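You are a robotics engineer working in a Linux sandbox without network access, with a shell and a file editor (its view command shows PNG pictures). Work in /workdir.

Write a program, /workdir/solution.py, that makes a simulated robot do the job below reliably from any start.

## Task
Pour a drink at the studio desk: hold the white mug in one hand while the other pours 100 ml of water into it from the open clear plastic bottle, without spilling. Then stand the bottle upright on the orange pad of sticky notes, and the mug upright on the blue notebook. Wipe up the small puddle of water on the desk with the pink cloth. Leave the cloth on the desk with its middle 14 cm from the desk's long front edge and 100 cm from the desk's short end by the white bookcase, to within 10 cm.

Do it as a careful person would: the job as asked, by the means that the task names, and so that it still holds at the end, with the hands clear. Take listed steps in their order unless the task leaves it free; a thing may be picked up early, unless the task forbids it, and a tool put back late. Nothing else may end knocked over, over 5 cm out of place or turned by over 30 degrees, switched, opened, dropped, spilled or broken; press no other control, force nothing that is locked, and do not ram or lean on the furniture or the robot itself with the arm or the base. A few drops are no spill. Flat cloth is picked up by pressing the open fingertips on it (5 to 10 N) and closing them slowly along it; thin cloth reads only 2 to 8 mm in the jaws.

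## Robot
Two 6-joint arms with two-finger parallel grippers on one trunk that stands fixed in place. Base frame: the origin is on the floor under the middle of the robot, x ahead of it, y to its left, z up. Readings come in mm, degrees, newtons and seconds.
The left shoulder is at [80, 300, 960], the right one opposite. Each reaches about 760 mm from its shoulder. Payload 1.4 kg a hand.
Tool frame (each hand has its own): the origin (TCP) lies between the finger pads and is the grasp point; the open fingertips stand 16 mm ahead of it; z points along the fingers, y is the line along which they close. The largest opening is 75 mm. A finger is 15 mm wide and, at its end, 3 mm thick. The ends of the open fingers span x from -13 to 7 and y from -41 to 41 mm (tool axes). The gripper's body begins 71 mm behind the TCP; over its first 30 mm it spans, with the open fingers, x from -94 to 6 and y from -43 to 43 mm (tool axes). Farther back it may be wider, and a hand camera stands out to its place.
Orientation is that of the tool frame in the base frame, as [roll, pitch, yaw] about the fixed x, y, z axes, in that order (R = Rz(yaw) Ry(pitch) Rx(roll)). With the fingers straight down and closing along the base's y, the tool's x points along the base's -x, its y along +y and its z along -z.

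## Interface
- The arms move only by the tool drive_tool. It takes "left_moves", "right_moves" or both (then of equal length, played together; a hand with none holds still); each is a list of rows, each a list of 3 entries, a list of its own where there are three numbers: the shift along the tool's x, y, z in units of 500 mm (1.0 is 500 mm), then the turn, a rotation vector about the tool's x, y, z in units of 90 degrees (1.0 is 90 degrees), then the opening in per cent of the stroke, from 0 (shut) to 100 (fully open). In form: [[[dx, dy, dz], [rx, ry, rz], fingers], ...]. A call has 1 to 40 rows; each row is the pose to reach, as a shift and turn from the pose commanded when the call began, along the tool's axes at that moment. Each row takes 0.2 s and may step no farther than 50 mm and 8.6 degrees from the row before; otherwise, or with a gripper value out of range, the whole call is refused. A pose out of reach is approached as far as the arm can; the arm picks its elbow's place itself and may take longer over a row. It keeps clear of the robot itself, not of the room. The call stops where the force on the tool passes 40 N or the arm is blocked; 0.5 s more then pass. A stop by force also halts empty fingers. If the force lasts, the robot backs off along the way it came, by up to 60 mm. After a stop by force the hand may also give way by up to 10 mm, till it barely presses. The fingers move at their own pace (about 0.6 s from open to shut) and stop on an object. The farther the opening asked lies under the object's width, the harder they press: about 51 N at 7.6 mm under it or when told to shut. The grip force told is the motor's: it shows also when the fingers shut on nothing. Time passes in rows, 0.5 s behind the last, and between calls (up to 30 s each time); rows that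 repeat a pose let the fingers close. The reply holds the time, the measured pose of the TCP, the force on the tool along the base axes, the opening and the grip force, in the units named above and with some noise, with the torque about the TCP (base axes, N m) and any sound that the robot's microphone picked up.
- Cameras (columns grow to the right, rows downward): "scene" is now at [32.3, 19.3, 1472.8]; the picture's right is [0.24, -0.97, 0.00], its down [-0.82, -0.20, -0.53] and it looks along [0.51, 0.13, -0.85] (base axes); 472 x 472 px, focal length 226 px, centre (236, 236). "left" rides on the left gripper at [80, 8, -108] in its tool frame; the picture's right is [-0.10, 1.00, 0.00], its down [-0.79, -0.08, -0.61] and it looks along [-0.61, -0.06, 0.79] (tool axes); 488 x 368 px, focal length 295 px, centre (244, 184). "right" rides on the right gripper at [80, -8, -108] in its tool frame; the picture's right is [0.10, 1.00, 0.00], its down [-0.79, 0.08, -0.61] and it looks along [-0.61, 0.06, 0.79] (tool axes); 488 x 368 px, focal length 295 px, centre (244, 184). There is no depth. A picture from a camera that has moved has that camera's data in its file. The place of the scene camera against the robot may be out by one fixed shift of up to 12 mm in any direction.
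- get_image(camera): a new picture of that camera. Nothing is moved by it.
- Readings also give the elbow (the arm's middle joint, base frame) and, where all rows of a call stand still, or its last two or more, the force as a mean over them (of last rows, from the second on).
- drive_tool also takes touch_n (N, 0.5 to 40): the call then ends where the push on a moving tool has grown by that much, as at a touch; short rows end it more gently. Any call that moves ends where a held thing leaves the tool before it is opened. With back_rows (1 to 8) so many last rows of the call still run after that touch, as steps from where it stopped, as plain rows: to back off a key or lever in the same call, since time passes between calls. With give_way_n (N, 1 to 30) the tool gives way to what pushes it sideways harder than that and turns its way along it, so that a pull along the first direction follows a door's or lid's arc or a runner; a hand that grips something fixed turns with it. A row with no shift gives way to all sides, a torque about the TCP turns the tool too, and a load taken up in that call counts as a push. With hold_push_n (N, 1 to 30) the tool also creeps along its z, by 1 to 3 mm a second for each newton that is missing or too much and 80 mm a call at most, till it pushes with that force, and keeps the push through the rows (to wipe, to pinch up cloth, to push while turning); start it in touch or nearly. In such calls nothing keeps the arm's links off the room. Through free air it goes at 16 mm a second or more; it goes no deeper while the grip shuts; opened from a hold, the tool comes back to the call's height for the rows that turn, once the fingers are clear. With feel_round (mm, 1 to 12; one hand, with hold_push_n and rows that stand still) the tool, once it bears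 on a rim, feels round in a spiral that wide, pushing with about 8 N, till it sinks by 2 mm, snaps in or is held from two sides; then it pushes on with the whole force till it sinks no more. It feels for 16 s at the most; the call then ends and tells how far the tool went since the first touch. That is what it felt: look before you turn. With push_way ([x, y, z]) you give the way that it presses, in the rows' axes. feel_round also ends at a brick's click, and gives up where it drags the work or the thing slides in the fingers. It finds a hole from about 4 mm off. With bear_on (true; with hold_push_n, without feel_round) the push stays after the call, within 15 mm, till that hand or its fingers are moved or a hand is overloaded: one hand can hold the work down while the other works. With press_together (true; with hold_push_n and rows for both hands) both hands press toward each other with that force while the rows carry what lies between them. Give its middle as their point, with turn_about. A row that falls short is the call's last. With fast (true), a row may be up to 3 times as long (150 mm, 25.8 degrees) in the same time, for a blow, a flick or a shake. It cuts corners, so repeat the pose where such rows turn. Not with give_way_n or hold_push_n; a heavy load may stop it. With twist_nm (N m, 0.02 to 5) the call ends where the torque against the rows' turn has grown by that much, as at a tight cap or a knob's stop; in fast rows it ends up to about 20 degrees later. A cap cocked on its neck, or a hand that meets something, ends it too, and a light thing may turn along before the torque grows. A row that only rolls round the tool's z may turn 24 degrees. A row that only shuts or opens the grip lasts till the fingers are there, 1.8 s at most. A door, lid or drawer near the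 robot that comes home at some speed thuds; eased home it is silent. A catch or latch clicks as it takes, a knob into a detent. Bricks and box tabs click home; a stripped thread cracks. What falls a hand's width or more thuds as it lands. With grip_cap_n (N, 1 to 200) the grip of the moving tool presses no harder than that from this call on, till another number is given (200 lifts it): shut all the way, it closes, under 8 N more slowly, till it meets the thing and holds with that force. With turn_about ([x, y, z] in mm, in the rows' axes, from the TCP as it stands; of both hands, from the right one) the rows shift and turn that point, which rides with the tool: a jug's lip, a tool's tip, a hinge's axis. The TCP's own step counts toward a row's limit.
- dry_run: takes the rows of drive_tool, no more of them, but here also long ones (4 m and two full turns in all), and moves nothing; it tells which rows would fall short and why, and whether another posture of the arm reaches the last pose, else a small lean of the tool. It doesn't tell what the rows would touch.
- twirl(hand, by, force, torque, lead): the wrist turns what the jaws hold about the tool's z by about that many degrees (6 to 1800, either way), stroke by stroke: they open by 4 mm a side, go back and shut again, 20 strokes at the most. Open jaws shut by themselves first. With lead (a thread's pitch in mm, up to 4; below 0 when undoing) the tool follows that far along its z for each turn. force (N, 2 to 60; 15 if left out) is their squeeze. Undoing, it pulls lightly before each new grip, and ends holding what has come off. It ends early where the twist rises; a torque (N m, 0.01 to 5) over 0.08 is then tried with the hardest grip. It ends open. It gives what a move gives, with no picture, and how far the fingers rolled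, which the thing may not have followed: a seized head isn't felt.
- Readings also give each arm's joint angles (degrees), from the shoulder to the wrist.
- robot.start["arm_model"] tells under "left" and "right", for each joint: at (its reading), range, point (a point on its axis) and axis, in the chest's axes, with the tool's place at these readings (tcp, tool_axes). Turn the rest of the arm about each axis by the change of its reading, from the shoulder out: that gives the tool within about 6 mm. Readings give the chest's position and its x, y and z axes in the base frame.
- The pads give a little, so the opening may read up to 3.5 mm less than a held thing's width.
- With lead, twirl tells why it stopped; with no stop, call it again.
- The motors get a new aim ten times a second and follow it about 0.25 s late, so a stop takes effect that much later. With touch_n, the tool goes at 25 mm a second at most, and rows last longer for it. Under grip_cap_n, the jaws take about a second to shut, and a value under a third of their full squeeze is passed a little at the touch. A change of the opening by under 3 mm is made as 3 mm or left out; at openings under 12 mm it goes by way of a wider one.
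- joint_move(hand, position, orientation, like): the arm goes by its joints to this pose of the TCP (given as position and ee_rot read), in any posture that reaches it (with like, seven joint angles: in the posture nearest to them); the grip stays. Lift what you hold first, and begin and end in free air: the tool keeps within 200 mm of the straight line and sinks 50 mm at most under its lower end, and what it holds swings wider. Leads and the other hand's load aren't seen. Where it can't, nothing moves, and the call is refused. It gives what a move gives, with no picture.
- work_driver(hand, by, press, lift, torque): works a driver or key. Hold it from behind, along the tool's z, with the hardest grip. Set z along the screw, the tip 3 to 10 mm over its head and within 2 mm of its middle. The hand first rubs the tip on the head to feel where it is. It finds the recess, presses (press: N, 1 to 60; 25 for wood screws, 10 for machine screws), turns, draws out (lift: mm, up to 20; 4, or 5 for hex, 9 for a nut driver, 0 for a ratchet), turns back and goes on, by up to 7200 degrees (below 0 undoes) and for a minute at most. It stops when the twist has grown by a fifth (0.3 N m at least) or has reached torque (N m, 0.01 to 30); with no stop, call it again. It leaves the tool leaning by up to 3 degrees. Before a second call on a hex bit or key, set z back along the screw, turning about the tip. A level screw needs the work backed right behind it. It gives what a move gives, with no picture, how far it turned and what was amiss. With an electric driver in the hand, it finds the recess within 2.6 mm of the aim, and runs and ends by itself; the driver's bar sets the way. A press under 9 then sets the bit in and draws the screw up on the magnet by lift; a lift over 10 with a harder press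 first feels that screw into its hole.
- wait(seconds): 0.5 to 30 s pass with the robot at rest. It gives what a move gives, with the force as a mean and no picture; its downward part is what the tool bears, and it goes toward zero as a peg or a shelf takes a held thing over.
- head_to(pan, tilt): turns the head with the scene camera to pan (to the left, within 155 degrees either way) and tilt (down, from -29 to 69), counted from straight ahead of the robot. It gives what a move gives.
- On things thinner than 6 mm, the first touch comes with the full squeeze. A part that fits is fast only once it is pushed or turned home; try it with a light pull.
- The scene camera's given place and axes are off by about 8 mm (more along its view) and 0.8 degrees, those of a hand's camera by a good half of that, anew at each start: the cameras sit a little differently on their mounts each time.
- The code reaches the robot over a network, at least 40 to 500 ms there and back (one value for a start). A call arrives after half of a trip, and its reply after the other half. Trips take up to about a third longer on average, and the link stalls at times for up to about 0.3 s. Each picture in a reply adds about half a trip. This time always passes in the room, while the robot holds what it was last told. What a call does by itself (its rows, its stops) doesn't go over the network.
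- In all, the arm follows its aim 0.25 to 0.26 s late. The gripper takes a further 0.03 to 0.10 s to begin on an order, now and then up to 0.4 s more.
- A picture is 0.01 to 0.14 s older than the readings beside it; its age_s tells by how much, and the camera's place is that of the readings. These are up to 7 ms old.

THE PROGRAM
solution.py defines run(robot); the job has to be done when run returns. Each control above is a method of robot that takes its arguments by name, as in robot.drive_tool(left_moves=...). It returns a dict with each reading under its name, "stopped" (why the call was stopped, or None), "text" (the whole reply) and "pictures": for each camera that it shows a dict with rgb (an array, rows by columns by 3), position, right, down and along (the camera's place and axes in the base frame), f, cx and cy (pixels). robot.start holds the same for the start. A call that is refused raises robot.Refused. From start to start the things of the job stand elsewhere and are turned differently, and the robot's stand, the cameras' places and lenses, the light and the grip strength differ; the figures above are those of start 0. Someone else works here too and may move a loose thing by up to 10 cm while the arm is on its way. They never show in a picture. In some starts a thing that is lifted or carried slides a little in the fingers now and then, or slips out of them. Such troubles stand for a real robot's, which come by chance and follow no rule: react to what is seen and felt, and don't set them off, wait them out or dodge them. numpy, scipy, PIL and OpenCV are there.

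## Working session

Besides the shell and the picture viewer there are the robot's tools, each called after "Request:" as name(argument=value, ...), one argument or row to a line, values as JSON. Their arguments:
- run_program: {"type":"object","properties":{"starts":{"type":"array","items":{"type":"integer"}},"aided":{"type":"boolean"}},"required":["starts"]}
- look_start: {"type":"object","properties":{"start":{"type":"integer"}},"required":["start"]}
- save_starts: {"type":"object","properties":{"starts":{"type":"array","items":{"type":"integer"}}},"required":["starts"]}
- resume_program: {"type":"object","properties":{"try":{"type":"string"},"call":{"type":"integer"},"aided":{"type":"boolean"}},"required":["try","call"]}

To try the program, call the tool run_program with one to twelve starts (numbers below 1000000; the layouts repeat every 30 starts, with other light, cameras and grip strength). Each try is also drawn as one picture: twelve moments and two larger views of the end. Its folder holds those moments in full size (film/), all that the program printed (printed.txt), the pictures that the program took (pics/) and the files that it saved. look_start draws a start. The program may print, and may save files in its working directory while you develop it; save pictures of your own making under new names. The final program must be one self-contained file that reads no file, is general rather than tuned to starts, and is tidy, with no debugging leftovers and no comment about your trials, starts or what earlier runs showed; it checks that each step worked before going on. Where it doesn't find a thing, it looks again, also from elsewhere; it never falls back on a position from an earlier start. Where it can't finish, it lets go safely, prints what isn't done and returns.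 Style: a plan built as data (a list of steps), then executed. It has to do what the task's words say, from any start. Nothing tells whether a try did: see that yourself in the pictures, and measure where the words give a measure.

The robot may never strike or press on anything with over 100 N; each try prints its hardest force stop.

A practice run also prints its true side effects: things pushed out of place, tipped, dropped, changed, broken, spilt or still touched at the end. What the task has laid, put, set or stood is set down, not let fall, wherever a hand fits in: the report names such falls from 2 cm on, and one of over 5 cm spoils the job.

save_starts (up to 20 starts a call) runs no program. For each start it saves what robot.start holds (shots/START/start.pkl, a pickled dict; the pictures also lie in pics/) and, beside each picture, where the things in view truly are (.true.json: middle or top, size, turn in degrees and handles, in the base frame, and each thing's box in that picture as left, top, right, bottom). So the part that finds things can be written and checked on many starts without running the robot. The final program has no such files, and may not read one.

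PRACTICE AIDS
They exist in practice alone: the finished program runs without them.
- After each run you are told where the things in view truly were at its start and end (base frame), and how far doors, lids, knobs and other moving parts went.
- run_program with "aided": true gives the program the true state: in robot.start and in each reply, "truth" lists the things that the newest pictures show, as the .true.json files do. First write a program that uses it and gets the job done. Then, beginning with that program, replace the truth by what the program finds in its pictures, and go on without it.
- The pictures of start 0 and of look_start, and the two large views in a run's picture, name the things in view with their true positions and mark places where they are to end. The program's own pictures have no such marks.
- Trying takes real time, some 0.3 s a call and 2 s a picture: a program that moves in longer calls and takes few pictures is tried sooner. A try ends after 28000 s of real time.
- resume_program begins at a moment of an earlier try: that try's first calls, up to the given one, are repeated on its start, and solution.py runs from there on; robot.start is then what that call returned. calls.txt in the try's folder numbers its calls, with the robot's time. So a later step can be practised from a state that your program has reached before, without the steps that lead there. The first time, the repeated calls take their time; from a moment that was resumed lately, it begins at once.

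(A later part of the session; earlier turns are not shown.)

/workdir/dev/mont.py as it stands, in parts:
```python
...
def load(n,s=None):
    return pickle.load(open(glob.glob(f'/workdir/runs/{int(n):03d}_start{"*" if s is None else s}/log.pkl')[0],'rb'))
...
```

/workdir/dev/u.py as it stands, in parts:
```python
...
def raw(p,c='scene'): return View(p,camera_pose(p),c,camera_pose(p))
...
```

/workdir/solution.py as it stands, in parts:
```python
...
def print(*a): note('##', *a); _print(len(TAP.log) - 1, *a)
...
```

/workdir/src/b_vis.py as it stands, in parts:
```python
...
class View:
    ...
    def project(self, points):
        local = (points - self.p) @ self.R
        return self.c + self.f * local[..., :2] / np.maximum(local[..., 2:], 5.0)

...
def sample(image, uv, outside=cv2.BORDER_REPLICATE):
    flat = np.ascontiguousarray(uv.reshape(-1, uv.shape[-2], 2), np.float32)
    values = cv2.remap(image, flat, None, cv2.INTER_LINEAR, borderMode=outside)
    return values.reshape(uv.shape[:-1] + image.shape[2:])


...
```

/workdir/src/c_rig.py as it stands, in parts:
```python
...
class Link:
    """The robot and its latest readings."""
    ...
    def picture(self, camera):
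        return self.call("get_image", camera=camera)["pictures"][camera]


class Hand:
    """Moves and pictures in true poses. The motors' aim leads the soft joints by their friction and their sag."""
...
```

Request:
run_program(
  starts=[23,4,22,6,18,9,25,26],
  aided=true,
)

```text
start 23: the program ran to its end; ended at 392 s after 239 calls; force stops 0; side effects: none; picture: runs/017_start23/film.png
truly, at the start (base frame, mm): mug middle [461.0, 1.0, 797.0], turned 70.0 degrees; water bottle middle [588.0, -206.0, 856.0], turned -152.0 degrees; sticky notes middle [795.0, -274.0, 755.0], turned -168.0 degrees; blue notebook middle [297.0, 124.0, 758.0], turned -174.0 degrees; pink microfibre cloth middle [481.0, 558.0, 756.0], its own corners [[393.0, 487.0, 752.0], [403.0, 483.0, 754.0], [404.0, 483.0, 757.0], [399.0, 498.0, 763.0]], 28% lying open; desk side leaf top [750.0, -269.0, 750.0], turned -45.0 degrees; ratchet screwdriver middle [259.0, 363.0, 768.0], turned -123.0 degrees; notebook cover middle [297.0, 124.0, 767.0], turned to -0.0 degrees (shut 0.0, open 178.0); bit case lid middle [255.0, 445.0, 763.0], turned to -0.0 degrees (shut 0.0, open 150.0); bit case middle [255.0, 445.0, 756.0], turned -72.0 degrees; knob controller middle [199.0, 583.0, 832.0], turned -46.0 degrees; tenth encoder knob middle [175.0, 578.0, 842.0], turned to -0.0 degrees (shut -140.0, open 140.0); controller stand middle [207.0, 586.0, 820.0], turned -45.0 degrees; fourteenth encoder knob middle [159.0, 562.0, 828.0], turned to -0.0 degrees (shut -140.0, open 140.0); sixth encoder knob middle [192.0, 593.0, 856.0], turned to -0.0 degrees (shut -140.0, open 140.0); second encoder knob middle [208.0, 609.0, 870.0], turned to -0.0 degrees (shut -140.0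, open 140.0)
truly, at the end (base frame, mm): mug middle [292.0, 150.0, 815.0], turned 84.0 degrees; water bottle middle [792.0, -272.0, 866.0], turned -159.0 degrees; sticky notes middle [796.0, -274.0, 755.0], turned -168.0 degrees; blue notebook middle [297.0, 124.0, 758.0], turned -174.0 degrees; pink microfibre cloth middle [495.0, -16.0, 768.0], its own corners [[444.0, 69.0, 751.0], [453.0, 74.0, 751.0], [451.0, 74.0, 754.0], [473.0, 77.0, 755.0]], 19% lying open; desk side leaf top [750.0, -269.0, 750.0], turned -45.0 degrees; controller plug middle [273.0, 561.0, 856.0], turned 44.0 degrees; fourth encoder knob middle [243.0, 573.0, 870.0], turned to -0.0 degrees (shut -140.0, open 140.0); eighth encoder knob middle [226.0, 557.0, 856.0], turned to -0.0 degrees (shut -140.0, open 140.0); twelfth encoder knob middle [210.0, 542.0, 842.0], turned to -0.0 degrees (shut -140.0, open 140.0); bit case lid middle [255.0, 445.0, 763.0], turned to -0.0 degrees (shut 0.0, open 150.0); bit case middle [255.0, 445.0, 756.0], turned -72.0 degrees; knob controller middle [199.0, 583.0, 832.0], turned -46.0 degrees; ratchet screwdriver middle [259.0, 363.0, 768.0], turned -123.0 degrees; spare lead plug middle [399.0, 542.0, 753.0], turned 61.0 degrees; controller stand middle [207.0, 586.0, 820.0], turned -45.0 degrees
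truly, parts that move: notebook cover turns from 0 (shut) to 178 (open) degrees: -0 at the start, -0 to -0 on the way, -0 at the end; bit case lid turns from 0 (shut) to 150 (open) degrees: -0 at the start, -0 to -0 on the way, -0 at the end; tenth encoder knob turns from -140 (shut) to 140 (open) degrees: -0 at the start, -0 to -0 on the way, -0 at the end; fourteenth encoder knob turns from -140 (shut) to 140 (open) degrees: -0 at the start, -0 to -0 on the way, -0 at the end; sixth encoder knob turns from -140 (shut) to 140 (open) degrees: -0 at the start, -0 to -0 on the way, -0 at the end; second encoder knob turns from -140 (shut) to 140 (open) degrees: -0 at the start, -0 to -0 on the way, -0 at the end; first encoder knob turns from -140 (shut) to 140 (open) degrees: -0 at the start, -0 to -0 on the way, -0 at the end; fifth encoder knob turns from -140 (shut) to 140 (open) degrees: -0 at the start, -0 to -0 on the way, -0 at the end
160 stand the bottle on the pad: the left arm stopped: stopped in row 10 (left hand): the held thing left the tool; the commanded pose is now the measured one
239 Done; the mug holds about 104 ml.

start 4: the program ran to its end; ended at 394 s after 228 calls; force stops 0; side effects: none; picture: runs/017_start4/film.png
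truly, at the start (base frame, mm): mug middle [446.0, 24.0, 797.0], turned -40.0 degrees; water bottle middle [646.0, 8.0, 856.0], turned -154.0 degrees; sticky notes middle [769.0, -130.0, 755.0], turned -118.0 degrees; blue notebook middle [405.0, 238.0, 758.0], turned -47.0 degrees; pink microfibre cloth middle [551.0, 629.0, 756.0], its own corners [[463.0, 558.0, 752.0], [474.0, 554.0, 754.0], [475.0, 554.0, 757.0], [469.0, 569.0, 763.0]], 28% lying open; desk side leaf top [820.0, -198.0, 750.0], turned -45.0 degrees; notebook cover middle [405.0, 238.0, 767.0], turned to -0.0 degrees (shut 0.0, open 178.0); ratchet screwdriver middle [330.0, 434.0, 768.0], turned -123.0 degrees; bit case lid middle [325.0, 516.0, 763.0], turned to -0.0 degrees (shut 0.0, open 150.0); knob controller middle [270.0, 654.0, 832.0], turned -46.0 degrees
truly, at the end (base frame, mm): mug middle [401.0, 223.0, 815.0], turned -106.0 degrees; water bottle middle [769.0, -129.0, 866.0], turned -178.0 degrees; sticky notes middle [770.0, -130.0, 755.0], turned -118.0 degrees; blue notebook middle [405.0, 238.0, 758.0], turned -47.0 degrees; pink microfibre cloth middle [527.0, 82.0, 765.0], its own corners [[433.0, 54.0, 751.0], [441.0, 49.0, 754.0], [446.0, 42.0, 753.0], [447.0, 50.0, 767.0]], 19% lying open; desk side leaf top [820.0, -198.0, 750.0], turned -45.0 degrees; ratchet screwdriver middle [330.0, 434.0, 768.0], turned -123.0 degrees; twelfth encoder knob middle [281.0, 612.0, 842.0], turned to -0.0 degrees (shut -140.0, open 140.0); sixteenth encoder knob middle [265.0, 597.0, 828.0], turned to -0.0 degrees (shut -140.0, open 140.0); controller plug middle [344.0, 632.0, 856.0], turned 44.0 degrees; bit case lid middle [325.0, 516.0, 763.0], turned to -0.0 degrees (shut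 0.0, open 150.0); bit case middle [325.0, 516.0, 756.0], turned -72.0 degrees; knob controller middle [270.0, 654.0, 832.0], turned -46.0 degrees; notebook cover middle [405.0, 238.0, 767.0], turned to -0.0 degrees (shut 0.0, open 178.0); controller stand middle [278.0, 656.0, 820.0], turned -45.0 degrees
truly, parts that move: notebook cover turns from 0 (shut) to 178 (open) degrees: -0 at the start, -0 to -0 on the way, -0 at the end; bit case lid turns from 0 (shut) to 150 (open) degrees: -0 at the start, -0 to -0 on the way, -0 at the end; enter key slides from 0 (shut) to 1 (open) mm: -0 at the start, -0 to -0 on the way, -0 at the end; delete key slides from 0 (shut) to 1 (open) mm: -0 at the start, -0 to -0 on the way, -0 at the end; second shift key slides from 0 (shut) to 1 (open) mm: -0 at the start, -0 to -0 on the way, -0 at the end; twelfth encoder knob turns from -140 (shut) to 140 (open) degrees: -0 at the start, -0 to -0 on the way, -0 at the end; sixteenth encoder knob turns from -140 (shut) to 140 (open) degrees: -0 at the start, -0 to -0 on the way, -0 at the end; eighth encoder knob turns from -140 (shut) to 140 (open) degrees: -0 at the start, -0 to -0 on the way, -0 at the end
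49 pour 100 ml into the mug: the right arm stopped: stopped in row 12 (right hand): the held thing left the tool; the commanded pose is now the measured one
228 Done; the mug holds about 101 ml.

start 22: the program ran to its end; ended at 412 s after 224 calls; force stops 0; side effects: none; picture: runs/017_start22/film.png
truly, at the start (base frame, mm): mug middle [513.0, 112.0, 797.0], turned 114.0 degrees; water bottle middle [720.0, -35.0, 856.0], turned 39.0 degrees; sticky notes middle [754.0, -186.0, 755.0], turned 129.0 degrees; blue notebook middle [343.0, 233.0, 758.0], turned -70.0 degrees; pink microfibre cloth middle [481.0, 629.0, 756.0], its own corners [[393.0, 558.0, 752.0], [403.0, 554.0, 754.0], [404.0, 554.0, 757.0], [399.0, 569.0, 763.0]], 28% lying open; desk side leaf top [750.0, -198.0, 750.0], turned -45.0 degrees; notebook cover middle [343.0, 233.0, 767.0], turned to -0.0 degrees (shut 0.0, open 178.0); ratchet screwdriver middle [259.0, 434.0, 768.0], turned -123.0 degrees; battery charger middle [735.0, 127.0, 765.0], turned -45.0 degrees; charger switch middle [723.0, 83.0, 775.0], slid to 0.0 (shut 0.0, open 10.0); knob controller middle [199.0, 654.0, 832.0], turned -46.0 degrees; marker pen middle [792.0, 297.0, 759.0], turned 43.0 degrees; controller stand middle [207.0, 656.0, 820.0], turned -45.0 degrees; lid middle [693.0, 28.0, 756.0], turned -45.0 degrees
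truly, at the end (base frame, mm): mug middle [336.0, 245.0, 815.0], turned 95.0 degrees; water bottle middle [758.0, -186.0, 866.0], turned 26.0 degrees; sticky notes middle [755.0, -186.0, 755.0], turned 129.0 degrees; blue notebook middle [343.0, 233.0, 758.0], turned -71.0 degrees; pink microfibre cloth middle [476.0, 67.0, 766.0], its own corners [[400.0, 89.0, 751.0], [379.0, 51.0, 751.0], [381.0, 41.0, 752.0], [384.0, 55.0, 756.0]], 20% lying open; desk side leaf top [750.0, -198.0, 750.0], turned -45.0 degrees; ratchet screwdriver middle [259.0, 434.0, 768.0], turned -123.0 degrees; bit case lid middle [255.0, 516.0, 763.0], turned to -0.0 degrees (shut 0.0, open 150.0); bit case middle [255.0, 516.0, 756.0], turned -72.0 degrees; notebook cover middle [343.0, 233.0, 767.0], turned to -0.0 degrees (shut 0.0, open 178.0); knob controller middle [199.0, 654.0, 832.0], turned -46.0 degrees; spare lead plug middle [400.0, 613.0, 753.0], turned 61.0 degrees; controller cord middle [421.0, 715.0, 778.0]
truly, parts that move: notebook cover turns from 0 (shut) to 178 (open) degrees: -0 at the start, -0 to -0 on the way, -0 at the end; charger switch slides from 0 (shut) to 10 (open) mm: 0 at the start, 0 to 0 on the way, 0 at the end; bit case lid turns from 0 (shut) to 150 (open) degrees: -0 at the start, -0 to -0 on the way, -0 at the end; tape record key slides from 0 (shut) to 4 (open) mm: -0 at the start, -0 to -0 on the way, -0 at the end; cassette lid turns from 0 (shut) to 100 (open) degrees: -0 at the start, -0 to -0 on the way, -0 at the end; tape play key slides from 0 (shut) to 4 (open) mm: -0 at the start, -0 to -0 on the way, -0 at the end; sixteenth encoder knob turns from -140 (shut) to 140 (open) degrees: -0 at the start, -0 to -0 on the way, -0 at the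 end; twelfth encoder knob turns from -140 (shut) to 140 (open) degrees: -0 at the start, -0 to -0 on the way, -0 at the end
24 pour 100 ml into the mug: the mug is no longer where it was
224 Done; the mug holds about 99 ml.

start 6: the program ran to its end; ended at 317 s after 213 calls; force stops 0; side effects: none; picture: runs/017_start6/film.png
truly, at the start (base frame, mm): mug middle [545.0, 84.0, 797.0], turned -110.0 degrees; water bottle middle [733.0, -72.0, 856.0], turned -167.0 degrees; sticky notes middle [581.0, -77.0, 755.0], turned 20.0 degrees; blue notebook middle [401.0, 276.0, 758.0], turned -49.0 degrees; pink microfibre cloth middle [516.0, 664.0, 756.0], its own corners [[428.0, 594.0, 752.0], [438.0, 590.0, 754.0], [440.0, 589.0, 757.0], [434.0, 604.0, 763.0]], 28% lying open; desk side leaf top [785.0, -163.0, 750.0], turned -45.0 degrees; notebook cover middle [402.0, 276.0, 767.0], turned to -0.0 degrees (shut 0.0, open 178.0); ratchet screwdriver middle [295.0, 469.0, 768.0], turned -123.0 degrees; knob controller middle [234.0, 689.0, 832.0], turned -46.0 degrees; battery charger middle [771.0, 163.0, 765.0], turned -45.0 degrees; lid middle [728.0, 64.0, 756.0], turned -45.0 degrees; controller stand middle [242.0, 692.0, 820.0], turned -45.0 degrees
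truly, at the end (base frame, mm): mug middle [389.0, 266.0, 815.0], turned -153.0 degrees; water bottle middle [588.0, -78.0, 866.0], turned -163.0 degrees; sticky notes middle [581.0, -77.0, 755.0], turned 20.0 degrees; blue notebook middle [401.0, 276.0, 758.0], turned -49.0 degrees; pink microfibre cloth middle [490.0, 109.0, 766.0], its own corners [[400.0, 158.0, 751.0], [401.0, 113.0, 759.0], [398.0, 95.0, 764.0], [405.0, 116.0, 771.0]], 21% lying open; desk side leaf top [785.0, -163.0, 750.0], turned -45.0 degrees; ratchet screwdriver middle [295.0, 469.0, 768.0], turned -123.0 degrees; bit case lid middle [290.0, 551.0, 763.0], turned to -0.0 degrees (shut 0.0, open 150.0); bit case middle [290.0, 552.0, 756.0], turned -72.0 degrees; notebook cover middle [402.0, 276.0, 767.0], turned to -0.0 degrees (shut 0.0, open 178.0); spare lead plug middle [434.0, 648.0, 753.0], turned 60.0 degrees
truly, parts that move: notebook cover turns from 0 (shut) to 178 (open) degrees: -0 at the start, -0 to -0 on the way, -0 at the end; bit case lid turns from 0 (shut) to 150 (open) degrees: -0 at the start, -0 to -0 on the way, -0 at the end; charger switch slides from 0 (shut) to 10 (open) mm: 0 at the start, 0 to 0 on the way, 0 at the end; tape record key slides from 0 (shut) to 4 (open) mm: -0 at the start, -0 to -0 on the way, -0 at the end; tape play key slides from 0 (shut) to 4 (open) mm: -0 at the start, -0 to -0 on the way, -0 at the end; sixteenth encoder knob turns from -140 (shut) to 140 (open) degrees: -0 at the start, -0 to -0 on the way, -0 at the end; twelfth encoder knob turns from -140 (shut) to 140 (open) degrees: -0 at the start, -0 to -0 on the way, -0 at the end; eighth encoder knob turns from -140 (shut) to 140 (open) degrees: -0 at the start, -0 to -0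 on the way, -0 at the end
213 Done; the mug holds about 99 ml.

start 18: the program ran to its end; ended at 412 s after 251 calls; force stops 0; side effects: none; picture: runs/017_start18/film.png
truly, at the start (base frame, mm): mug middle [483.0, -43.0, 797.0], turned 165.0 degrees; water bottle middle [613.0, -127.0, 856.0], turned -128.0 degrees; sticky notes middle [686.0, -236.0, 755.0], turned -164.0 degrees; blue notebook middle [336.0, 183.0, 758.0], turned 134.0 degrees; pink microfibre cloth middle [516.0, 594.0, 756.0], its own corners [[428.0, 523.0, 752.0], [438.0, 519.0, 754.0], [440.0, 519.0, 757.0], [434.0, 533.0, 763.0]], 28% lying open; desk side leaf top [785.0, -233.0, 750.0], turned -45.0 degrees; notebook cover middle [336.0, 183.0, 767.0], turned to -0.0 degrees (shut 0.0, open 178.0); ratchet screwdriver middle [295.0, 398.0, 768.0], turned -123.0 degrees; bit case lid middle [290.0, 481.0, 763.0], turned to -0.0 degrees (shut 0.0, open 150.0); bit case middle [290.0, 481.0, 756.0], turned -72.0 degrees; eleventh encoder knob middle [228.0, 595.0, 842.0], turned to -0.0 degrees (shut -140.0, open 140.0); seventh encoder knob middle [244.0, 611.0, 856.0], turned to -0.0 degrees (shut -140.0, open 140.0); third encoder knob middle [261.0, 626.0, 870.0], turned to -0.0 degrees (shut -140.0, open 140.0); knob controller middle [234.0, 618.0, 832.0], turned -46.0 degrees; tenth encoder knob middle [211.0, 613.0, 842.0], turned to -0.0 degrees (shut -140.0, open 140.0); sixth encoder knob middle [227.0, 629.0, 856.0], turned to -0.0 degrees (shut -140.0, open 140.0)
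truly, at the end (base frame, mm): mug middle [316.0, 182.0, 815.0], turned -179.0 degrees; water bottle middle [687.0, -234.0, 866.0], turned -140.0 degrees; sticky notes middle [686.0, -236.0, 755.0], turned -164.0 degrees; blue notebook middle [336.0, 183.0, 758.0], turned 134.0 degrees; pink microfibre cloth middle [488.0, 55.0, 766.0], its own corners [[401.0, 8.0, 751.0], [402.0, 18.0, 753.0], [403.0, 14.0, 756.0], [404.0, 21.0, 761.0]], 19% lying open; desk side leaf top [785.0, -233.0, 750.0], turned -45.0 degrees; controller plug middle [308.0, 596.0, 856.0], turned 44.0 degrees; eighth encoder knob middle [262.0, 593.0, 856.0], turned to -0.0 degrees (shut -140.0, open 140.0); twelfth encoder knob middle [245.0, 577.0, 842.0], turned to -0.0 degrees (shut -140.0, open 140.0); sixteenth encoder knob middle [229.0, 562.0, 828.0], turned to -0.0 degrees (shut -140.0, open 140.0); bit case lid middle [290.0, 481.0, 763.0], turned to -0.0 degrees (shut 0.0, open 150.0); ratchet screwdriver middle [295.0, 398.0, 768.0], turned -123.0 degrees; bit case middle [290.0, 481.0, 756.0], turned -72.0 degrees; knob controller middle [234.0, 618.0, 832.0], turned -46.0 degrees; controller stand middle [242.0, 621.0, 820.0], turned -45.0 degrees; spare lead plug middle [435.0, 579.0, 753.0], turned 63.0 degrees
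truly, parts that move: notebook cover turns from 0 (shut) to 178 (open) degrees: -0 at the start, -0 to -0 on the way, -0 at the end; bit case lid turns from 0 (shut) to 150 (open) degrees: -0 at the start, -0 to -0 on the way, -0 at the end; eleventh encoder knob turns from -140 (shut) to 140 (open) degrees: -0 at the start, -0 to -0 on the way, -0 at the end; seventh encoder knob turns from -140 (shut) to 140 (open) degrees: -0 at the start, -0 to -0 on the way, -0 at the end; third encoder knob turns from -140 (shut) to 140 (open) degrees: -0 at the start, -0 to -0 on the way, -0 at the end; tenth encoder knob turns from -140 (shut) to 140 (open) degrees: -0 at the start, -0 to -0 on the way, -0 at the end; sixth encoder knob turns from -140 (shut) to 140 (open) degrees: -0 at the start, -0 to -0 on the way, -0 at the end; second encoder knob turns from -140 (shut) to 140 (open) degrees: -0 at the start, -0 to -0 on the way, -0 at the end
251 Done; the mug holds about 101 ml.

start 9: the program ran to its end; ended at 471 s after 322 calls; force stops 0; side effects: none; picture: runs/017_start9/film.png
truly, at the start (base frame, mm): mug middle [459.0, 45.0, 797.0], turned 175.0 degrees; water bottle middle [515.0, -80.0, 856.0], turned -81.0 degrees; sticky notes middle [629.0, -161.0, 755.0], turned 115.0 degrees; blue notebook middle [360.0, 181.0, 758.0], turned -51.0 degrees; pink microfibre cloth middle [481.0, 629.0, 756.0], its own corners [[393.0, 558.0, 752.0], [403.0, 554.0, 754.0], [404.0, 554.0, 757.0], [399.0, 569.0, 763.0]], 28% lying open; desk side leaf top [750.0, -198.0, 750.0], turned -45.0 degrees; notebook cover middle [361.0, 181.0, 767.0], turned to -0.0 degrees (shut 0.0, open 178.0); ratchet screwdriver middle [259.0, 434.0,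 768.0], turned -123.0 degrees; battery charger middle [735.0, 127.0, 765.0], turned -45.0 degrees; charger switch middle [723.0, 83.0, 775.0], slid to 0.0 (shut 0.0, open 10.0); knob controller middle [199.0, 654.0, 832.0], turned -46.0 degrees; marker pen middle [792.0, 297.0, 759.0], turned 43.0 degrees; lid middle [693.0, 28.0, 756.0], turned -45.0 degrees; controller stand middle [207.0, 656.0, 820.0], turned -45.0 degrees
truly, at the end (base frame, mm): mug middle [345.0, 173.0, 815.0], turned -156.0 degrees; water bottle middle [624.0, -159.0, 866.0], turned -94.0 degrees; sticky notes middle [629.0, -160.0, 755.0], turned 115.0 degrees; blue notebook middle [360.0, 181.0, 758.0], turned -51.0 degrees; pink microfibre cloth middle [487.0, 54.0, 767.0], its own corners [[416.0, -12.0, 751.0], [428.0, -14.0, 754.0], [431.0, -17.0, 755.0], [435.0, -14.0, 759.0]], 19% lying open; desk side leaf top [750.0, -198.0, 750.0], turned -45.0 degrees; ratchet screwdriver middle [259.0, 434.0, 768.0], turned -123.0 degrees; bit case lid middle [255.0, 516.0, 763.0], turned to -0.0 degrees (shut 0.0, open 150.0); bit case middle [255.0, 516.0, 756.0], turned -72.0 degrees; knob controller middle [199.0, 654.0, 832.0], turned -46.0 degrees; notebook cover middle [361.0, 181.0, 767.0], turned to -0.0 degrees (shut 0.0, open 178.0); controller cord middle [421.0, 715.0, 778.0]
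truly, parts that move: notebook cover turns from 0 (shut) to 178 (open) degrees: -0 at the start, -0 to -0 on the way, -0 at the end; charger switch slides from 0 (shut) to 10 (open) mm: 0 at the start, 0 to 0 on the way, 0 at the end; bit case lid turns from 0 (shut) to 150 (open) degrees: -0 at the start, -0 to -0 on the way, -0 at the end; tape record key slides from 0 (shut) to 4 (open) mm: -0 at the start, -0 to -0 on the way, -0 at the end; tape play key slides from 0 (shut) to 4 (open) mm: -0 at the start, -0 to -0 on the way, -0 at the end; tenth encoder knob turns from -140 (shut) to 140 (open) degrees: -0 at the start, -0 to -0 on the way, -0 at the end; fourteenth encoder knob turns from -140 (shut) to 140 (open) degrees: -0 at the start, -0 to -0 on the way, -0 at the end; first encoder knob turns from -140 (shut) to 140 (open) degrees: -0 at the start, -0 to -0 on the way, -0 at the end
30 pour 100 ml into the mug: the mug is no longer where it was
80 pour 100 ml into the mug: the left arm stopped: stopped in row 7 (left hand): the held thing left the tool; the commanded pose is now the measured one
116 pour 100 ml into the mug: the right arm stopped: stopped in row 4 (right hand): the held thing left the tool; the commanded pose is now the measured one
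303 leave the cloth in its place: the cloth lies too far from its place
322 Done; the mug holds about 103 ml.

start 25: the program ran to its end; ended at 363 s after 224 calls; force stops 0; side effects: none; picture: runs/017_start25/film.png
truly, at the start (base frame, mm): mug middle [527.0, 92.0, 797.0], turned 143.0 degrees; water bottle middle [596.0, -131.0, 856.0], turned 160.0 degrees; sticky notes middle [669.0, -216.0, 755.0], turned 76.0 degrees; blue notebook middle [331.0, 167.0, 758.0], turned -18.0 degrees; pink microfibre cloth middle [481.0, 558.0, 756.0], its own corners [[393.0, 487.0, 752.0], [403.0, 483.0, 754.0], [404.0, 483.0, 757.0], [399.0, 498.0, 763.0]], 28% lying open; desk side leaf top [750.0, -269.0, 750.0], turned -45.0 degrees; notebook cover middle [331.0, 167.0, 767.0], turned to -0.0 degrees (shut 0.0, open 178.0); ratchet screwdriver middle [259.0, 363.0, 768.0], turned -123.0 degrees; bit case lid middle [255.0, 445.0, 763.0], turned to -0.0 degrees (shut 0.0, open 150.0); bit case middle [255.0, 445.0, 756.0], turned -72.0 degrees; seventh encoder knob middle [209.0, 575.0, 856.0], turned to -0.0 degrees (shut -140.0, open 140.0); third encoder knob middle [225.0, 591.0, 870.0], turned to -0.0 degrees (shut -140.0, open 140.0); knob controller middle [199.0, 583.0, 832.0], turned -46.0 degrees; tenth encoder knob middle [175.0, 578.0, 842.0], turned to -0.0 degrees (shut -140.0, open 140.0); controller stand middle [207.0, 586.0, 820.0], turned -45.0 degrees; sixth encoder knob middle [192.0, 593.0, 856.0], turned to -0.0 degrees (shut -140.0, open 140.0)
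truly, at the end (base frame, mm): mug middle [312.0, 165.0, 815.0], turned 179.0 degrees; water bottle middle [666.0, -215.0, 866.0], turned 150.0 degrees; sticky notes middle [669.0, -216.0, 755.0], turned 76.0 degrees; blue notebook middle [331.0, 167.0, 758.0], turned -18.0 degrees; pink microfibre cloth middle [491.0, 18.0, 768.0], its own corners [[407.0, -33.0, 751.0], [406.0, -28.0, 754.0], [407.0, -35.0, 754.0], [399.0, -14.0, 759.0]], 18% lying open; desk side leaf top [750.0, -269.0, 750.0], turned -45.0 degrees; controller plug middle [273.0, 561.0, 856.0], turned 44.0 degrees; eighth encoder knob middle [226.0, 557.0, 856.0], turned to -0.0 degrees (shut -140.0, open 140.0); twelfth encoder knob middle [210.0, 542.0, 842.0], turned to -0.0 degrees (shut -140.0, open 140.0); bit case lid middle [255.0, 445.0, 763.0], turned to -0.0 degrees (shut 0.0, open 150.0); bit case middle [255.0, 445.0, 756.0], turned -72.0 degrees; knob controller middle [199.0, 583.0, 832.0], turned -46.0 degrees; ratchet screwdriver middle [259.0, 363.0, 768.0], turned -123.0 degrees; spare lead plug middle [399.0, 542.0, 753.0], turned 61.0 degrees; controller stand middle [207.0, 586.0, 820.0], turned -45.0 degrees; controller cord middle [421.0, 645.0, 778.0]
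truly, parts that move: notebook cover turns from 0 (shut) to 178 (open) degrees: -0 at the start, -0 to -0 on the way, -0 at the end; bit case lid turns from 0 (shut) to 150 (open) degrees: -0 at the start, -0 to -0 on the way, -0 at the end; seventh encoder knob turns from -140 (shut) to 140 (open) degrees: -0 at the start, -0 to -0 on the way, -0 at the end; third encoder knob turns from -140 (shut) to 140 (open) degrees: -0 at the start, -0 to -0 on the way, -0 at the end; tenth encoder knob turns from -140 (shut) to 140 (open) degrees: -0 at the start, -0 to -0 on the way, -0 at the end; sixth encoder knob turns from -140 (shut) to 140 (open) degrees: -0 at the start, -0 to -0 on the way, -0 at the end; second encoder knob turns from -140 (shut) to 140 (open) degrees: -0 at the start, -0 to -0 on the way, -0 at the end; first encoder knob turns from -140 (shut) to 140 (open) degrees: -0 at the start, -0 to -0 on the way, -0 at the end
224 Done; the mug holds about 96 ml.

start 26: the program ran to its end; ended at 373 s after 219 calls; force stops 0; side effects: none; picture: runs/017_start26/film.png
truly, at the start (base frame, mm): mug middle [376.0, 82.0, 797.0], turned 53.0 degrees; water bottle middle [598.0, 77.0, 856.0], turned -148.0 degrees; sticky notes middle [695.0, -98.0, 755.0], turned 146.0 degrees; blue notebook middle [303.0, 234.0, 758.0], turned -42.0 degrees; pink microfibre cloth middle [481.0, 629.0, 756.0], its own corners [[393.0, 558.0, 752.0], [403.0, 554.0, 754.0], [404.0, 554.0, 757.0], [399.0, 569.0, 763.0]], 28% lying open; desk side leaf top [750.0, -198.0, 750.0], turned -45.0 degrees; notebook cover middle [303.0, 234.0, 767.0], turned to -0.0 degrees (shut 0.0, open 178.0); ratchet screwdriver middle [259.0, 434.0, 768.0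], turned -123.0 degrees; battery charger middle [735.0, 127.0, 765.0], turned -45.0 degrees; knob controller middle [199.0, 654.0, 832.0], turned -46.0 degrees; marker pen middle [792.0, 297.0, 759.0], turned 43.0 degrees; controller stand middle [207.0, 656.0, 820.0], turned -45.0 degrees; lid middle [693.0, 28.0, 756.0], turned -45.0 degrees
truly, at the end (base frame, mm): mug middle [302.0, 254.0, 815.0], turned 104.0 degrees; water bottle middle [698.0, -95.0, 866.0], turned -165.0 degrees; sticky notes middle [695.0, -98.0, 755.0], turned 146.0 degrees; blue notebook middle [303.0, 234.0, 758.0], turned -42.0 degrees; pink microfibre cloth middle [450.0, 85.0, 766.0], its own corners [[357.0, 50.0, 751.0], [363.0, 56.0, 755.0], [365.0, 48.0, 758.0], [365.0, 68.0, 765.0]], 18% lying open; desk side leaf top [750.0, -198.0, 750.0], turned -45.0 degrees; ratchet screwdriver middle [259.0, 434.0, 768.0], turned -123.0 degrees; bit case lid middle [255.0, 516.0, 763.0], turned to -0.0 degrees (shut 0.0, open 150.0); bit case middle [255.0, 516.0, 756.0], turned -72.0 degrees; notebook cover middle [303.0, 234.0, 767.0], turned to -0.0 degrees (shut 0.0, open 178.0); spare lead plug middle [399.0, 613.0, 753.0], turned 61.0 degrees; controller cord middle [421.0, 715.0, 778.0]
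truly, parts that move: notebook cover turns from 0 (shut) to 178 (open) degrees: -0 at the start, -0 to -0 on the way, -0 at the end; bit case lid turns from 0 (shut) to 150 (open) degrees: -0 at the start, -0 to -0 on the way, -0 at the end; fourth encoder knob turns from -140 (shut) to 140 (open) degrees: -0 at the start, -0 to -0 on the way, -0 at the end; eighth encoder knob turns from -140 (shut) to 140 (open) degrees: -0 at the start, -0 to -0 on the way, -0 at the end; twelfth encoder knob turns from -140 (shut) to 140 (open) degrees: -0 at the start, -0 to -0 on the way, -0 at the end; third encoder knob turns from -140 (shut) to 140 (open) degrees: -0 at the start, -0 to -0 on the way, -0 at the end; seventh encoder knob turns from -140 (shut) to 140 (open) degrees: -0 at the start, -0 to -0 on the way, -0 at the end; second encoder knob turns from -140 (shut) to 140 (open) degrees: -0 at the start, -0 to -0 on the way, -0 at the end
219 Done; the mug holds about 98 ml.
```

```bash
cd /workdir && python3 dev/rep.py 17; echo; sed -n '/POURED/,/STOOD mug/p' runs/017_start23/notes.txt | cut -c1-190; echo; awk '$1>=40 && $1<=75' runs/017_start4/notes.txt | cut -c1-190
```

```text
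== 4 | grasp ['104.93 90'] | stood ['-28.73', '-72.4'] | pud ['0.55 0.35'] ['0.17'] | laid ['-0.1 -0.5 10. ']
  pour 85:13 86:29 87:52 87:61 88:75 88:75 88:87 88:89 88:97 85:96 88:96 89:104 85:98 -> ['101.02'] final ['102.95 0.54 0.8 0/0'] pushed 1.7 neck min 0.63 mug min 0.69 bottle min 0.55
   49 !! drive_tool stopped in row 12 (right hand): the held thing left the tool; the commanded pose is now the measured one None
   49 ## pour 100 ml into the mug: the right arm stopped: stopped in row 12 (right hand): the held thing left the tool; the commanded pose is now the measured one
== 6 | grasp ['157.63 90'] | stood ['-35.03', '-68.98'] | pud ['0.52 0.31'] ['0.14'] | laid [' 20.1 -16.1  10. ']
  pour 88:21 89:36 90:59 90:70 90:70 91:83 91:89 91:95 91:98 91:100 87:99 -> ['99.1'] final ['99.1 0.7 0.71 1/0'] pushed 1.2 neck min 0.7 mug min 0.64 bottle min 0.43
== 9 | grasp ['108.07 90', '113.51 75', '111.77 90', '114.31 90'] | stood ['-32.3', '-73.52'] | pud ['0.62 0.29'] ['0.11'] | laid [' 52.6 -46.3  10. ', ' 42.8 -31.8  10. ']
  pour 88:13 89:26 90:40 91:62 91:71 91:86 91:87 91:93 91:93 91:95 92:100 88:97 92:105 88:103 -> ['102.95'] final ['101.02 0.79 0.58 0/0'] pushed 1.6 neck min 0.55 mug min 0.52 bottle min 0.48
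   80 !! drive_tool stopped in row 7 (left hand): the held thing left the tool; the commanded pose is now the measured one None
   116 !! drive_tool stopped in row 4 (right hand): the held thing left the tool; the commanded pose is now the measured one None
   286 !! drive_tool stopped in row 12 (left hand): the held thing left the tool; the commanded pose is now the measured one None
   30 ## pour 100 ml into the mug: the mug is no longer where it was
   80 ## pour 100 ml into the mug: the left arm stopped: stopped in row 7 (left hand): the held thing left the tool; the commanded pose is now the measured one
   116 ## pour 100 ml into the mug: the right arm stopped: stopped in row 4 (right hand): the held thing left the tool; the commanded pose is now the measured one
   303 ## leave the cloth in its place: the cloth lies too far from its place
== 18 | grasp ['101.21 75', '105.8 90'] | stood ['-35.55', '-70.98'] | pud ['0.53 0.29'] ['0.13'] | laid [' 7.8  1.  10. ']
  pour 89:18 90:39 90:57 91:64 91:76 91:80 92:84 92:93 92:91 92:95 92:101 89:99 -> ['101.02'] final ['101.02 0.68 0.74 1/0'] pushed 1.5 neck min 0.48 mug min 0.68 bottle min 0.46
== 22 | grasp ['165.54 90', '164.84 90'] | stood ['-33.33', '-73.29'] | pud ['0.63 0.24'] ['0.1'] | laid [' 24.5 -26.6  10. ']
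  pour 89:18 90:29 91:57 91:68 91:70 92:78 92:80 92:89 92:89 93:102 89:98 -> ['99.1'] final ['100.06 0.6 0.9 1/1'] pushed 1.6 neck min 0.71 mug min 0.78 bottle min 0.51
   206 !! drive_tool stopped in row 12 (left hand): the held thing left the tool; the commanded pose is now the measured one None
   24 ## pour 100 ml into the mug: the mug is no longer where it was
== 23 | grasp ['121.37 90', '115.89 90'] | stood ['-24.67', '-69.31'] | pud ['0.46 0.26'] ['0.11'] | laid [' 41.4 -29.8  10. ']
  pour 87:13 88:22 89:39 90:58 90:69 90:83 90:86 90:91 90:92 90:94 91:98 87:97 91:98 91:106 87:101 -> ['103.91'] final ['104.87 0.63 0.78 0/1'] pushed 1.6 neck min 0.65 mug min 0.51 bottle min 0.38
   160 !! drive_tool stopped in row 10 (left hand): the held thing left the tool; the commanded pose is now the measured one None
   160 ## stand the bottle on the pad: the left arm stopped: stopped in row 10 (left hand): the held thing left the tool; the commanded pose is now the measured one
== 25 | grasp ['85.29 80'] | stood ['-30.06', '-73.86'] | pud ['0.51 0.29'] ['0.11'] | laid ['41.5 -9.9 10. ']
  pour 86:20 87:43 87:54 88:68 88:78 88:79 88:86 89:89 89:97 85:89 89:89 89:93 89:100 85:95 89:101 85:98 -> ['96.21'] final ['96.21 0.63 0.76 0/0'] pushed 1.2 neck min 0.68 mug min 0.75 bottle min 0.5
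== 26 | grasp ['103.31 90'] | stood ['-35.53', '-71.82'] | pud ['0.6 0.26'] ['0.15'] | laid ['  7.5 -10.2  10. ']
  pour 89:14 90:37 90:50 91:65 91:68 92:79 92:89 92:79 93:95 89:94 93:101 89:98 -> ['98.14'] final ['97.17 0.66 0.82 1/1'] pushed 1.3 neck min 0.7 mug min 0.71 bottle min 0.51

159 POURED 103.91
160 !! drive_tool stopped in row 10 (left hand): the held thing left the tool; the commanded pose is now the measured one None
160 ## stand the bottle on the pad: the left arm stopped: stopped in row 10 (left hand): the held thing left the tool; the commanded pose is now the measured one
168 held bottle 0.4 [101.6   3.1  25. ] 1.69 59.0 T[-2.  -3.7 -3.6] 2/0
169 pad scene 0.51 [-1.2  2.3 -0.3]
174 down bottle [0.  2.4 0.1] [-4.3, -0.5, 3.6]
180 bottle right 0.63 [-1.  -0.2  0.8] [ 789.4 -269.8] NEW
180 pad right 0.63 [-18.2  -4.6   6.6]
180 STOOD bottle -24.67
183 mug left 0.99 [-0.6  0.4  1.5] [273.  155.8] NEW
183 GRASP 115.89 90 65
186 mug left 1.01 [-0.   0.9 -0.8] [272.4 156.7] 
188 mug left 0.96 [ 0.1  0.9 -0.8] [272.4 157. ] 
190 at [-0.2  0.2 -0.8] 0.88 [ 1.   0.  -2.1]
192 held mug 0.75 [-10.4 -36.3  -7.7] 0.45 7.2 T[-2.1  0.9  3.3] 1/0
194 held mug 0.79 [-10.6 -36.4  -7. ] 0.87 7.2 T[-4.5  0.1  2.6] 1/1
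196 held mug 0.77 [-10.6 -36.4  -6.9] 0.08 7.2 T[-3.4 -0.2  3.6] 1/0
197 notebook left 0.61 [ 3.6 -5.1 -6.4]
200 down mug [-1.1  2.6 -1.9] [-3.0, 0.2, -2.0]
201 FINAL 104.87 0.63 0.78 T[-4.3 -1.2  3.6] 0/1
207 mug left 0.99 [-0.8  0.6  1.5] [290.6 131.6] NEW
207 notebook left 0.4 [ 2.6 -5.3 -7.9]
207 STOOD mug -69.31

41 bottle right 0.78 [ 6.4 -0.5  0.8] [643.4  13.6] 
44 bottle right 0.81 [-0.6 -0.4 -0.5] [643.2  13.4] 
46 at [ 0.2 -0.5  1.9] 0.64 [-1.1 -3.9 -1.7] T[ 2.8 -5.4 -0.5] 0/0
48 held bottle 0.57 [104.4   2.4  22.8] 2.8 60.5 T[ 2.2 -2.6  1.5] 0/0
49 !! drive_tool stopped in row 12 (right hand): the held thing left the tool; the commanded pose is now the measured one None
49 ## pour 100 ml into the mug: the right arm stopped: stopped in row 12 (right hand): the held thing left the tool; the commanded pose is now the measured one
55 held mug 0.78 [ -9.  -36.   -3.7] 0.37 6.1 T[0.6 1.1 1.4] 0/0
57 bottle right 0.82 [ 3.2  2.  -3.9] [637.4   4.9] NEW
57 pad right 0.85 [-3.5 -0.6  2.4]
59 bottle right 0.91 [5.8 2.2 0.7] [641.   6.] 
61 bottle right 0.77 [0.8 0.3 0.6] [641.4   6.2] 
64 bottle right 0.79 [ 0.4 -0.6 -0.6] [641.3   5.8] 
66 at [-0.4  1.4  2.9] 0.66 [-1.4 -0.8 -1.6] T[ 3.7 -2.8 -0.5] 0/0
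68 held bottle 0.61 [106.1   2.4  24.6] 3.36 60.7 T[ 4.7 -3.6  1.6] 0/0
70 held bottle 0.62 [106.6   2.2  23.7] 0.46 60.7 T[ 1.9 -5.2 -3.3] 1/2
72 held bottle 0.55 [106.5   2.3  23.9] 0.35 60.7 T[ 0.8 -4.  -2.5] 4/0
72 SEAT [ 2.  -1.9 -4. ]
75 held mug 0.76 [ -7.9 -35.8  -2.7] 3.52 5.7 T[-7.6 -4.2  1.1] 4/1
```

```bash
cd /workdir && awk '($1>=24 && $1<=140) || $1>270' runs/017_start9/notes.txt | cut -c1-170
```

```text
26 mug left 0.92 [0.1 1.1 1.2] [476.5  40.5] 
30 mug left 0.75 [ 1.4  0.  -3.3] [550.4  57.3] NEW
30 ## pour 100 ml into the mug: the mug is no longer where it was
34 mug left 0.98 [-1.7 -0.4  3.3] [550.   55.7] 
34 GRASP 113.51 75 170
39 mug left 0.86 [  2.1   0.2 -10.1] [542.4  59.9] NEW
43 mug left 0.79 [-0.8 -0.1  2.8] [552.7  55.7] NEW
46 mug left 0.77 [-0.6 -0.2  2.4] [552.6  55.7] 
48 at [-0.8  0.9  2.1] 0.75 [0.1 1.3 0.8]
50 held mug 0.68 [-12.1 -35.9 -12.6] 1.02 6.4 T[-1.4  2.8  0.1] 1/0
52 held mug 0.67 [-12.  -35.9 -12.4] 0.22 6.4 T[ 4.  -1.2  5.8] 1/0
56 held mug 0.68 [-12.  -35.9 -12.4] 0.06 6.4 T[-1.3  1.2  0.4] 1/0
60 down mug [-0.3 -0.3  0.7] [5.5, -2.8, 1.1]
66 mug left 1.01 [-2.3  1.4  4.3] [508.6  59. ] NEW
66 GRASP 111.77 90 170
71 mug left 0.91 [-0.1  0.7  1.7] [508.2  59.8] 
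75 mug left 0.89 [0.5 0.3 1.9] [508.5  59.8] 
77 at [0.7 1.2 1.8] 0.86 [ 1.3  1.4 -0.2]
79 held mug 0.72 [ -9.8 -34.8  -7.9] 0.16 6.6 T[2.1 3.4 0.6] 0/0
80 !! drive_tool stopped in row 7 (left hand): the held thing left the tool; the commanded pose is now the measured one None
80 ## pour 100 ml into the mug: the left arm stopped: stopped in row 7 (left hand): the held thing left the tool; the commanded pose is now the measured one
86 mug left 0.92 [-2.7  1.1  5.3] [484.7  95.5] NEW
86 GRASP 114.31 90 200
90 mug left 0.9 [-0.3  1.2  1.2] [483.8  97.1] 
92 mug left 0.88 [0.  0.7 0.6] [483.8  97.4] 
94 at [-0.  -0.4 -1.1] 0.8 [ 0.5 -0.1 -1.7]
96 held mug 0.6 [-10.7 -32.9 -12.6] 1.86 7.4 T[4.  5.5 2.6] 1/0
99 held mug 0.56 [-10.9 -33.1 -12.3] 0.36 7.2 T[ 1.6  4.3 -0. ] 1/2
101 held mug 0.56 [-10.9 -33.3 -12.4] 0.73 7.2 T[0.4 2.3 1.6] 1/0
103 bottle right 0.71 [6.7 3.1 2.1] [511.4 -78.4] 
103 pad right 0.97 [1.  2.9 0.3]
105 bottle right 0.91 [ 4.3 -1.  -7.2] [512.5 -77.9] 
107 bottle right 0.75 [ 3.   2.3 -3.4] [513.5 -77.6] 
109 bottle right 0.73 [ 0.1  0.4 -0.6] [513.6 -77.6] 
111 at [ 0.2 -1.5  0. ] 0.56 [-2.7 -3.1 -0.8] T[ 1.4 -2.4 -0.5] 0/0
113 held bottle 0.53 [102.1   1.2  22.6] 1.44 59.0 T[ 1.7 -1.3  0.5] 0/0
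115 held bottle 0.55 [102.    1.1  22.7] 0.16 59.0 T[-1.7 -2.8 -3.1] 1/0
116 !! drive_tool stopped in row 4 (right hand): the held thing left the tool; the commanded pose is now the measured one None
116 ## pour 100 ml into the mug: the right arm stopped: stopped in row 4 (right hand): the held thing left the tool; the commanded pose is now the measured one
123 held mug 0.57 [-10.8 -33.4 -12.2] 0.33 7.2 T[-1.5  1.8  1.2] 1/0
125 bottle right 0.73 [-5.4 -3.1  8.1] [564.7 -51.5] NEW
125 pad right 0.9 [2.  1.5 0.7]
127 bottle right 0.91 [-8.1 -2.7 -1.6] [561.1 -52.9] 
129 bottle right 0.75 [-3.6 -2.  -0.8] [559.8 -54.1] 
131 bottle right 0.75 [-2.1 -1.8 -0.9] [559.  -54.9] 
133 at [ 0.7 -0.5  0.6] 0.59 [-2.9 -4.8 -0.2] T[-3.  -3.1 -0.5] 0/0
135 held bottle 0.55 [104.3  -0.5  19. ] 1.0 59.2 T[-2.8 -0.8  1.1] 1/0
137 held bottle 0.56 [103.8  -0.6  20. ] 0.55 59.2 T[-4.2 -1.6 -3.4] 1/0
140 held bottle 0.48 [104.1  -0.6  19.4] 0.3 59.2 T[-4.8 -1.4 -2.6] 1/0
140 SEAT [-1.6  0.9 -1.1]
271 mug left 0.94 [-1.3  0.6  2.4] [362.3 179.3] NEW
271 notebook left 0.46 [ 0.   1.9 -6.6]
271 STOOD mug -73.52
277 PUDDLE [483.  377.3 750. ] 0.62 0.29
279 cloth left 21920 [478.6 620.8 760. ]
281 cloth left 23296 [480.6 627.6 760. ]
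283 cloth left 19696 [485.8 633.3 760. ]
286 !! drive_tool stopped in row 12 (left hand): the held thing left the tool; the commanded pose is now the measured one None
287 pinch 7.6 [-0.2  1.7  9.8] [-4.6, -3.2, 1.8]
292 wiped 7.2 [ 6.1  3.8 10.5] [0.1, 0.0, 5.6]
295 LEFT 0.11
303 cloth left 15712 [511.4  41.9 760. ]
303 LAID [ 52.6 -46.3  10. ] [458.8  88.2 750. ] [ 28.5 -28.    0. ]
303 ## leave the cloth in its place: the cloth lies too far from its place
305 cloth left 14528 [516.1  41.9 760. ]
307 cloth left 15872 [501.2  46.4 760. ]
309 cloth left 13680 [506.2  39.3 760. ]
312 pinch 12.0 [-2.1 -3.4  6. ] [-0.5, -0.2, 9.7]
321 cloth left 15696 [501.6  56.4 760. ]
321 LAID [ 42.8 -31.8  10. ] [458.8  88.2 750. ] [ 28.5 -28.    0. ]
322 ## Done; the mug holds about 103 ml.
```

```bash
cd /workdir && cat > dev/pud.py <<'E'
exec(open('/workdir/dev/u.py').read())
rows=[[],[]]
for a in sys.argv[1:]:
    r,s=a.split('.'); d=f'/workdir/runs/{int(r):03d}_start{s}'
    L=pickle.load(open(d+'/log.pkl','rb')); N=open(d+'/notes.txt').read().splitlines()
    l=[l for l in N if ' PUDDLE ' in l][-1]; i=int(l.split()[0]); P=np.array(l.split('[')[1].split(']')[0].split(),float)
    j=int([l for l in N if ' LEFT ' in l][-1].split()[0])
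    for row,k in zip(rows,(i-4,j)):
        v=raw(L[k][2]['pictures']['left'],'left')
        xs,ys=np.meshgrid(np.arange(-100,100,.9),np.arange(100,-100,-.9))
        im=sample(v.rgb[:,:,::-1].copy(),v.project(P+np.stack([xs,ys,0*xs],-1))).astype(float)
        lo,hi=np.percentile(im,1),np.percentile(im,97)
        row.append(np.clip((im-lo)/(hi-lo)*255,0,255).astype(np.uint8))
cv2.imwrite('v/m.png',np.vstack([np.hstack(r) for r in rows]))
E
python3 dev/pud.py 17.4 17.6 17.9 17.18 17.23 17.25
```

```text
(no output)
```

View /workdir/v/m.png

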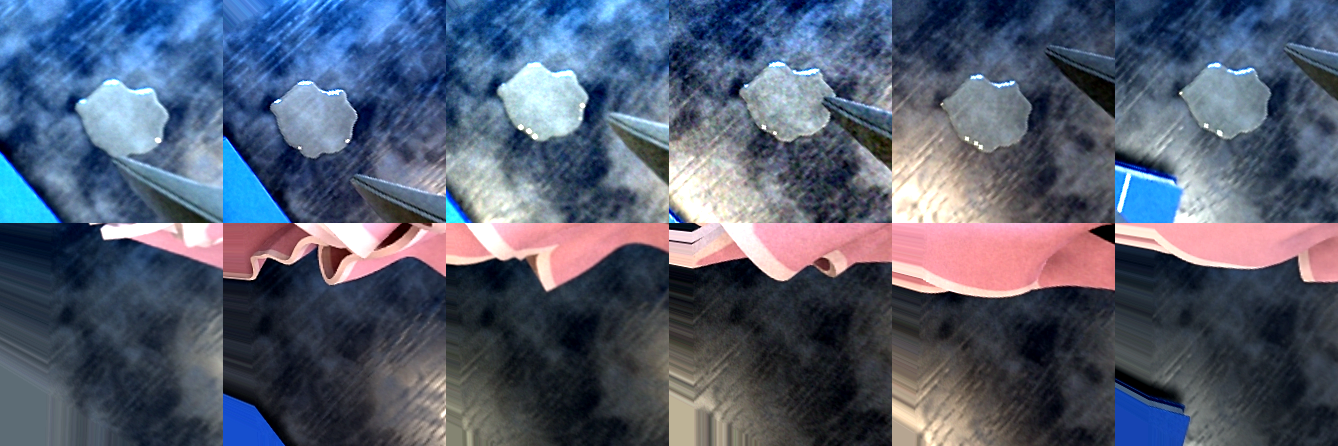

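```bash
cd /workdir && cat dev/empty.py; grep -n "FINAL\|down mug\|held mug" runs/017_start25/notes.txt | tail -4;  grep -n "FINAL\|down mug\|held mug" runs/017_start23/notes.txt | tail -4; tail -2 runs/017_start6/calls.txt; cat src/a_geo.py src/b_vis.py src/c_rig.py > solution.py; cat >> solution.py <<'E'


def run(robot):
    link = Link(robot)
    link.reply = dict(robot.start)
    link.reply["pictures"] = {"left": link.picture("left")} | {}
    hand = Hand.__new__(Hand)
    print(sorted(robot.start))
    for p, e in (((390, 420, 1000), (180, 0, 130)), ((380, 470, 1000), (180, 0, 170))):
        robot.joint_move(hand="left", position=list(p), orientation=list(e))
        robot.get_image(camera="left")
E
```

```text
import numpy as np
from scipy.spatial.transform import Rotation as Rot
def run(robot):
    r=robot.start; R=Rot.from_euler('xyz',r['left_ee_rot'],degrees=True); p=np.array(r['left_position'])
    out=p-[60,300,0]; out[2]=0; out/=np.linalg.norm(out)
    goal=np.array([60,300,1060])+560*out; d=R.inv().apply(goal-p)
    robot.drive_tool(left_moves=[[list(d*k/20/500),[0,0,0],0] for k in range(1,21)][:8])
    w=R.inv().apply(-np.cross([0,0,1],out))*115
    r=robot.drive_tool(left_moves=[[list(d*0.6*min(1,k/20)/500),list(w*k/32/90),0] for k in range(1,33)])
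    r=robot.wait(seconds=8)
    print('tilt',np.degrees(np.arccos(-Rot.from_euler('xyz',r['left_ee_rot'],degrees=True).as_matrix()[2,2])))
151:165 held mug 0.76 [ -5.8 -36.8  -2.2] 0.07 5.6 T[-1.7  0.3 -1.8] 0/0
158:181 held mug 0.77 [ -5.8 -36.8  -2.2] 0.08 5.6 T[-1.2  2.3 -2.2] 1/1
160:185 down mug [-1.2  1.9  3.3] [-0.8, -0.5, 4.7]
161:186 FINAL 96.21 0.63 0.76 T[-1.1 -1.3 -1.3] 0/0
167:194 held mug 0.79 [-10.6 -36.4  -7. ] 0.87 7.2 T[-4.5  0.1  2.6] 1/1
168:196 held mug 0.77 [-10.6 -36.4  -6.9] 0.08 7.2 T[-3.4 -0.2  3.6] 1/0
170:200 down mug [-1.1  2.6 -1.9] [-3.0, 0.2, -2.0]
171:201 FINAL 104.87 0.63 0.78 T[-4.3 -1.2  3.6] 0/1
212 313.3 s get_image
213 316.8 s drive_tool
```

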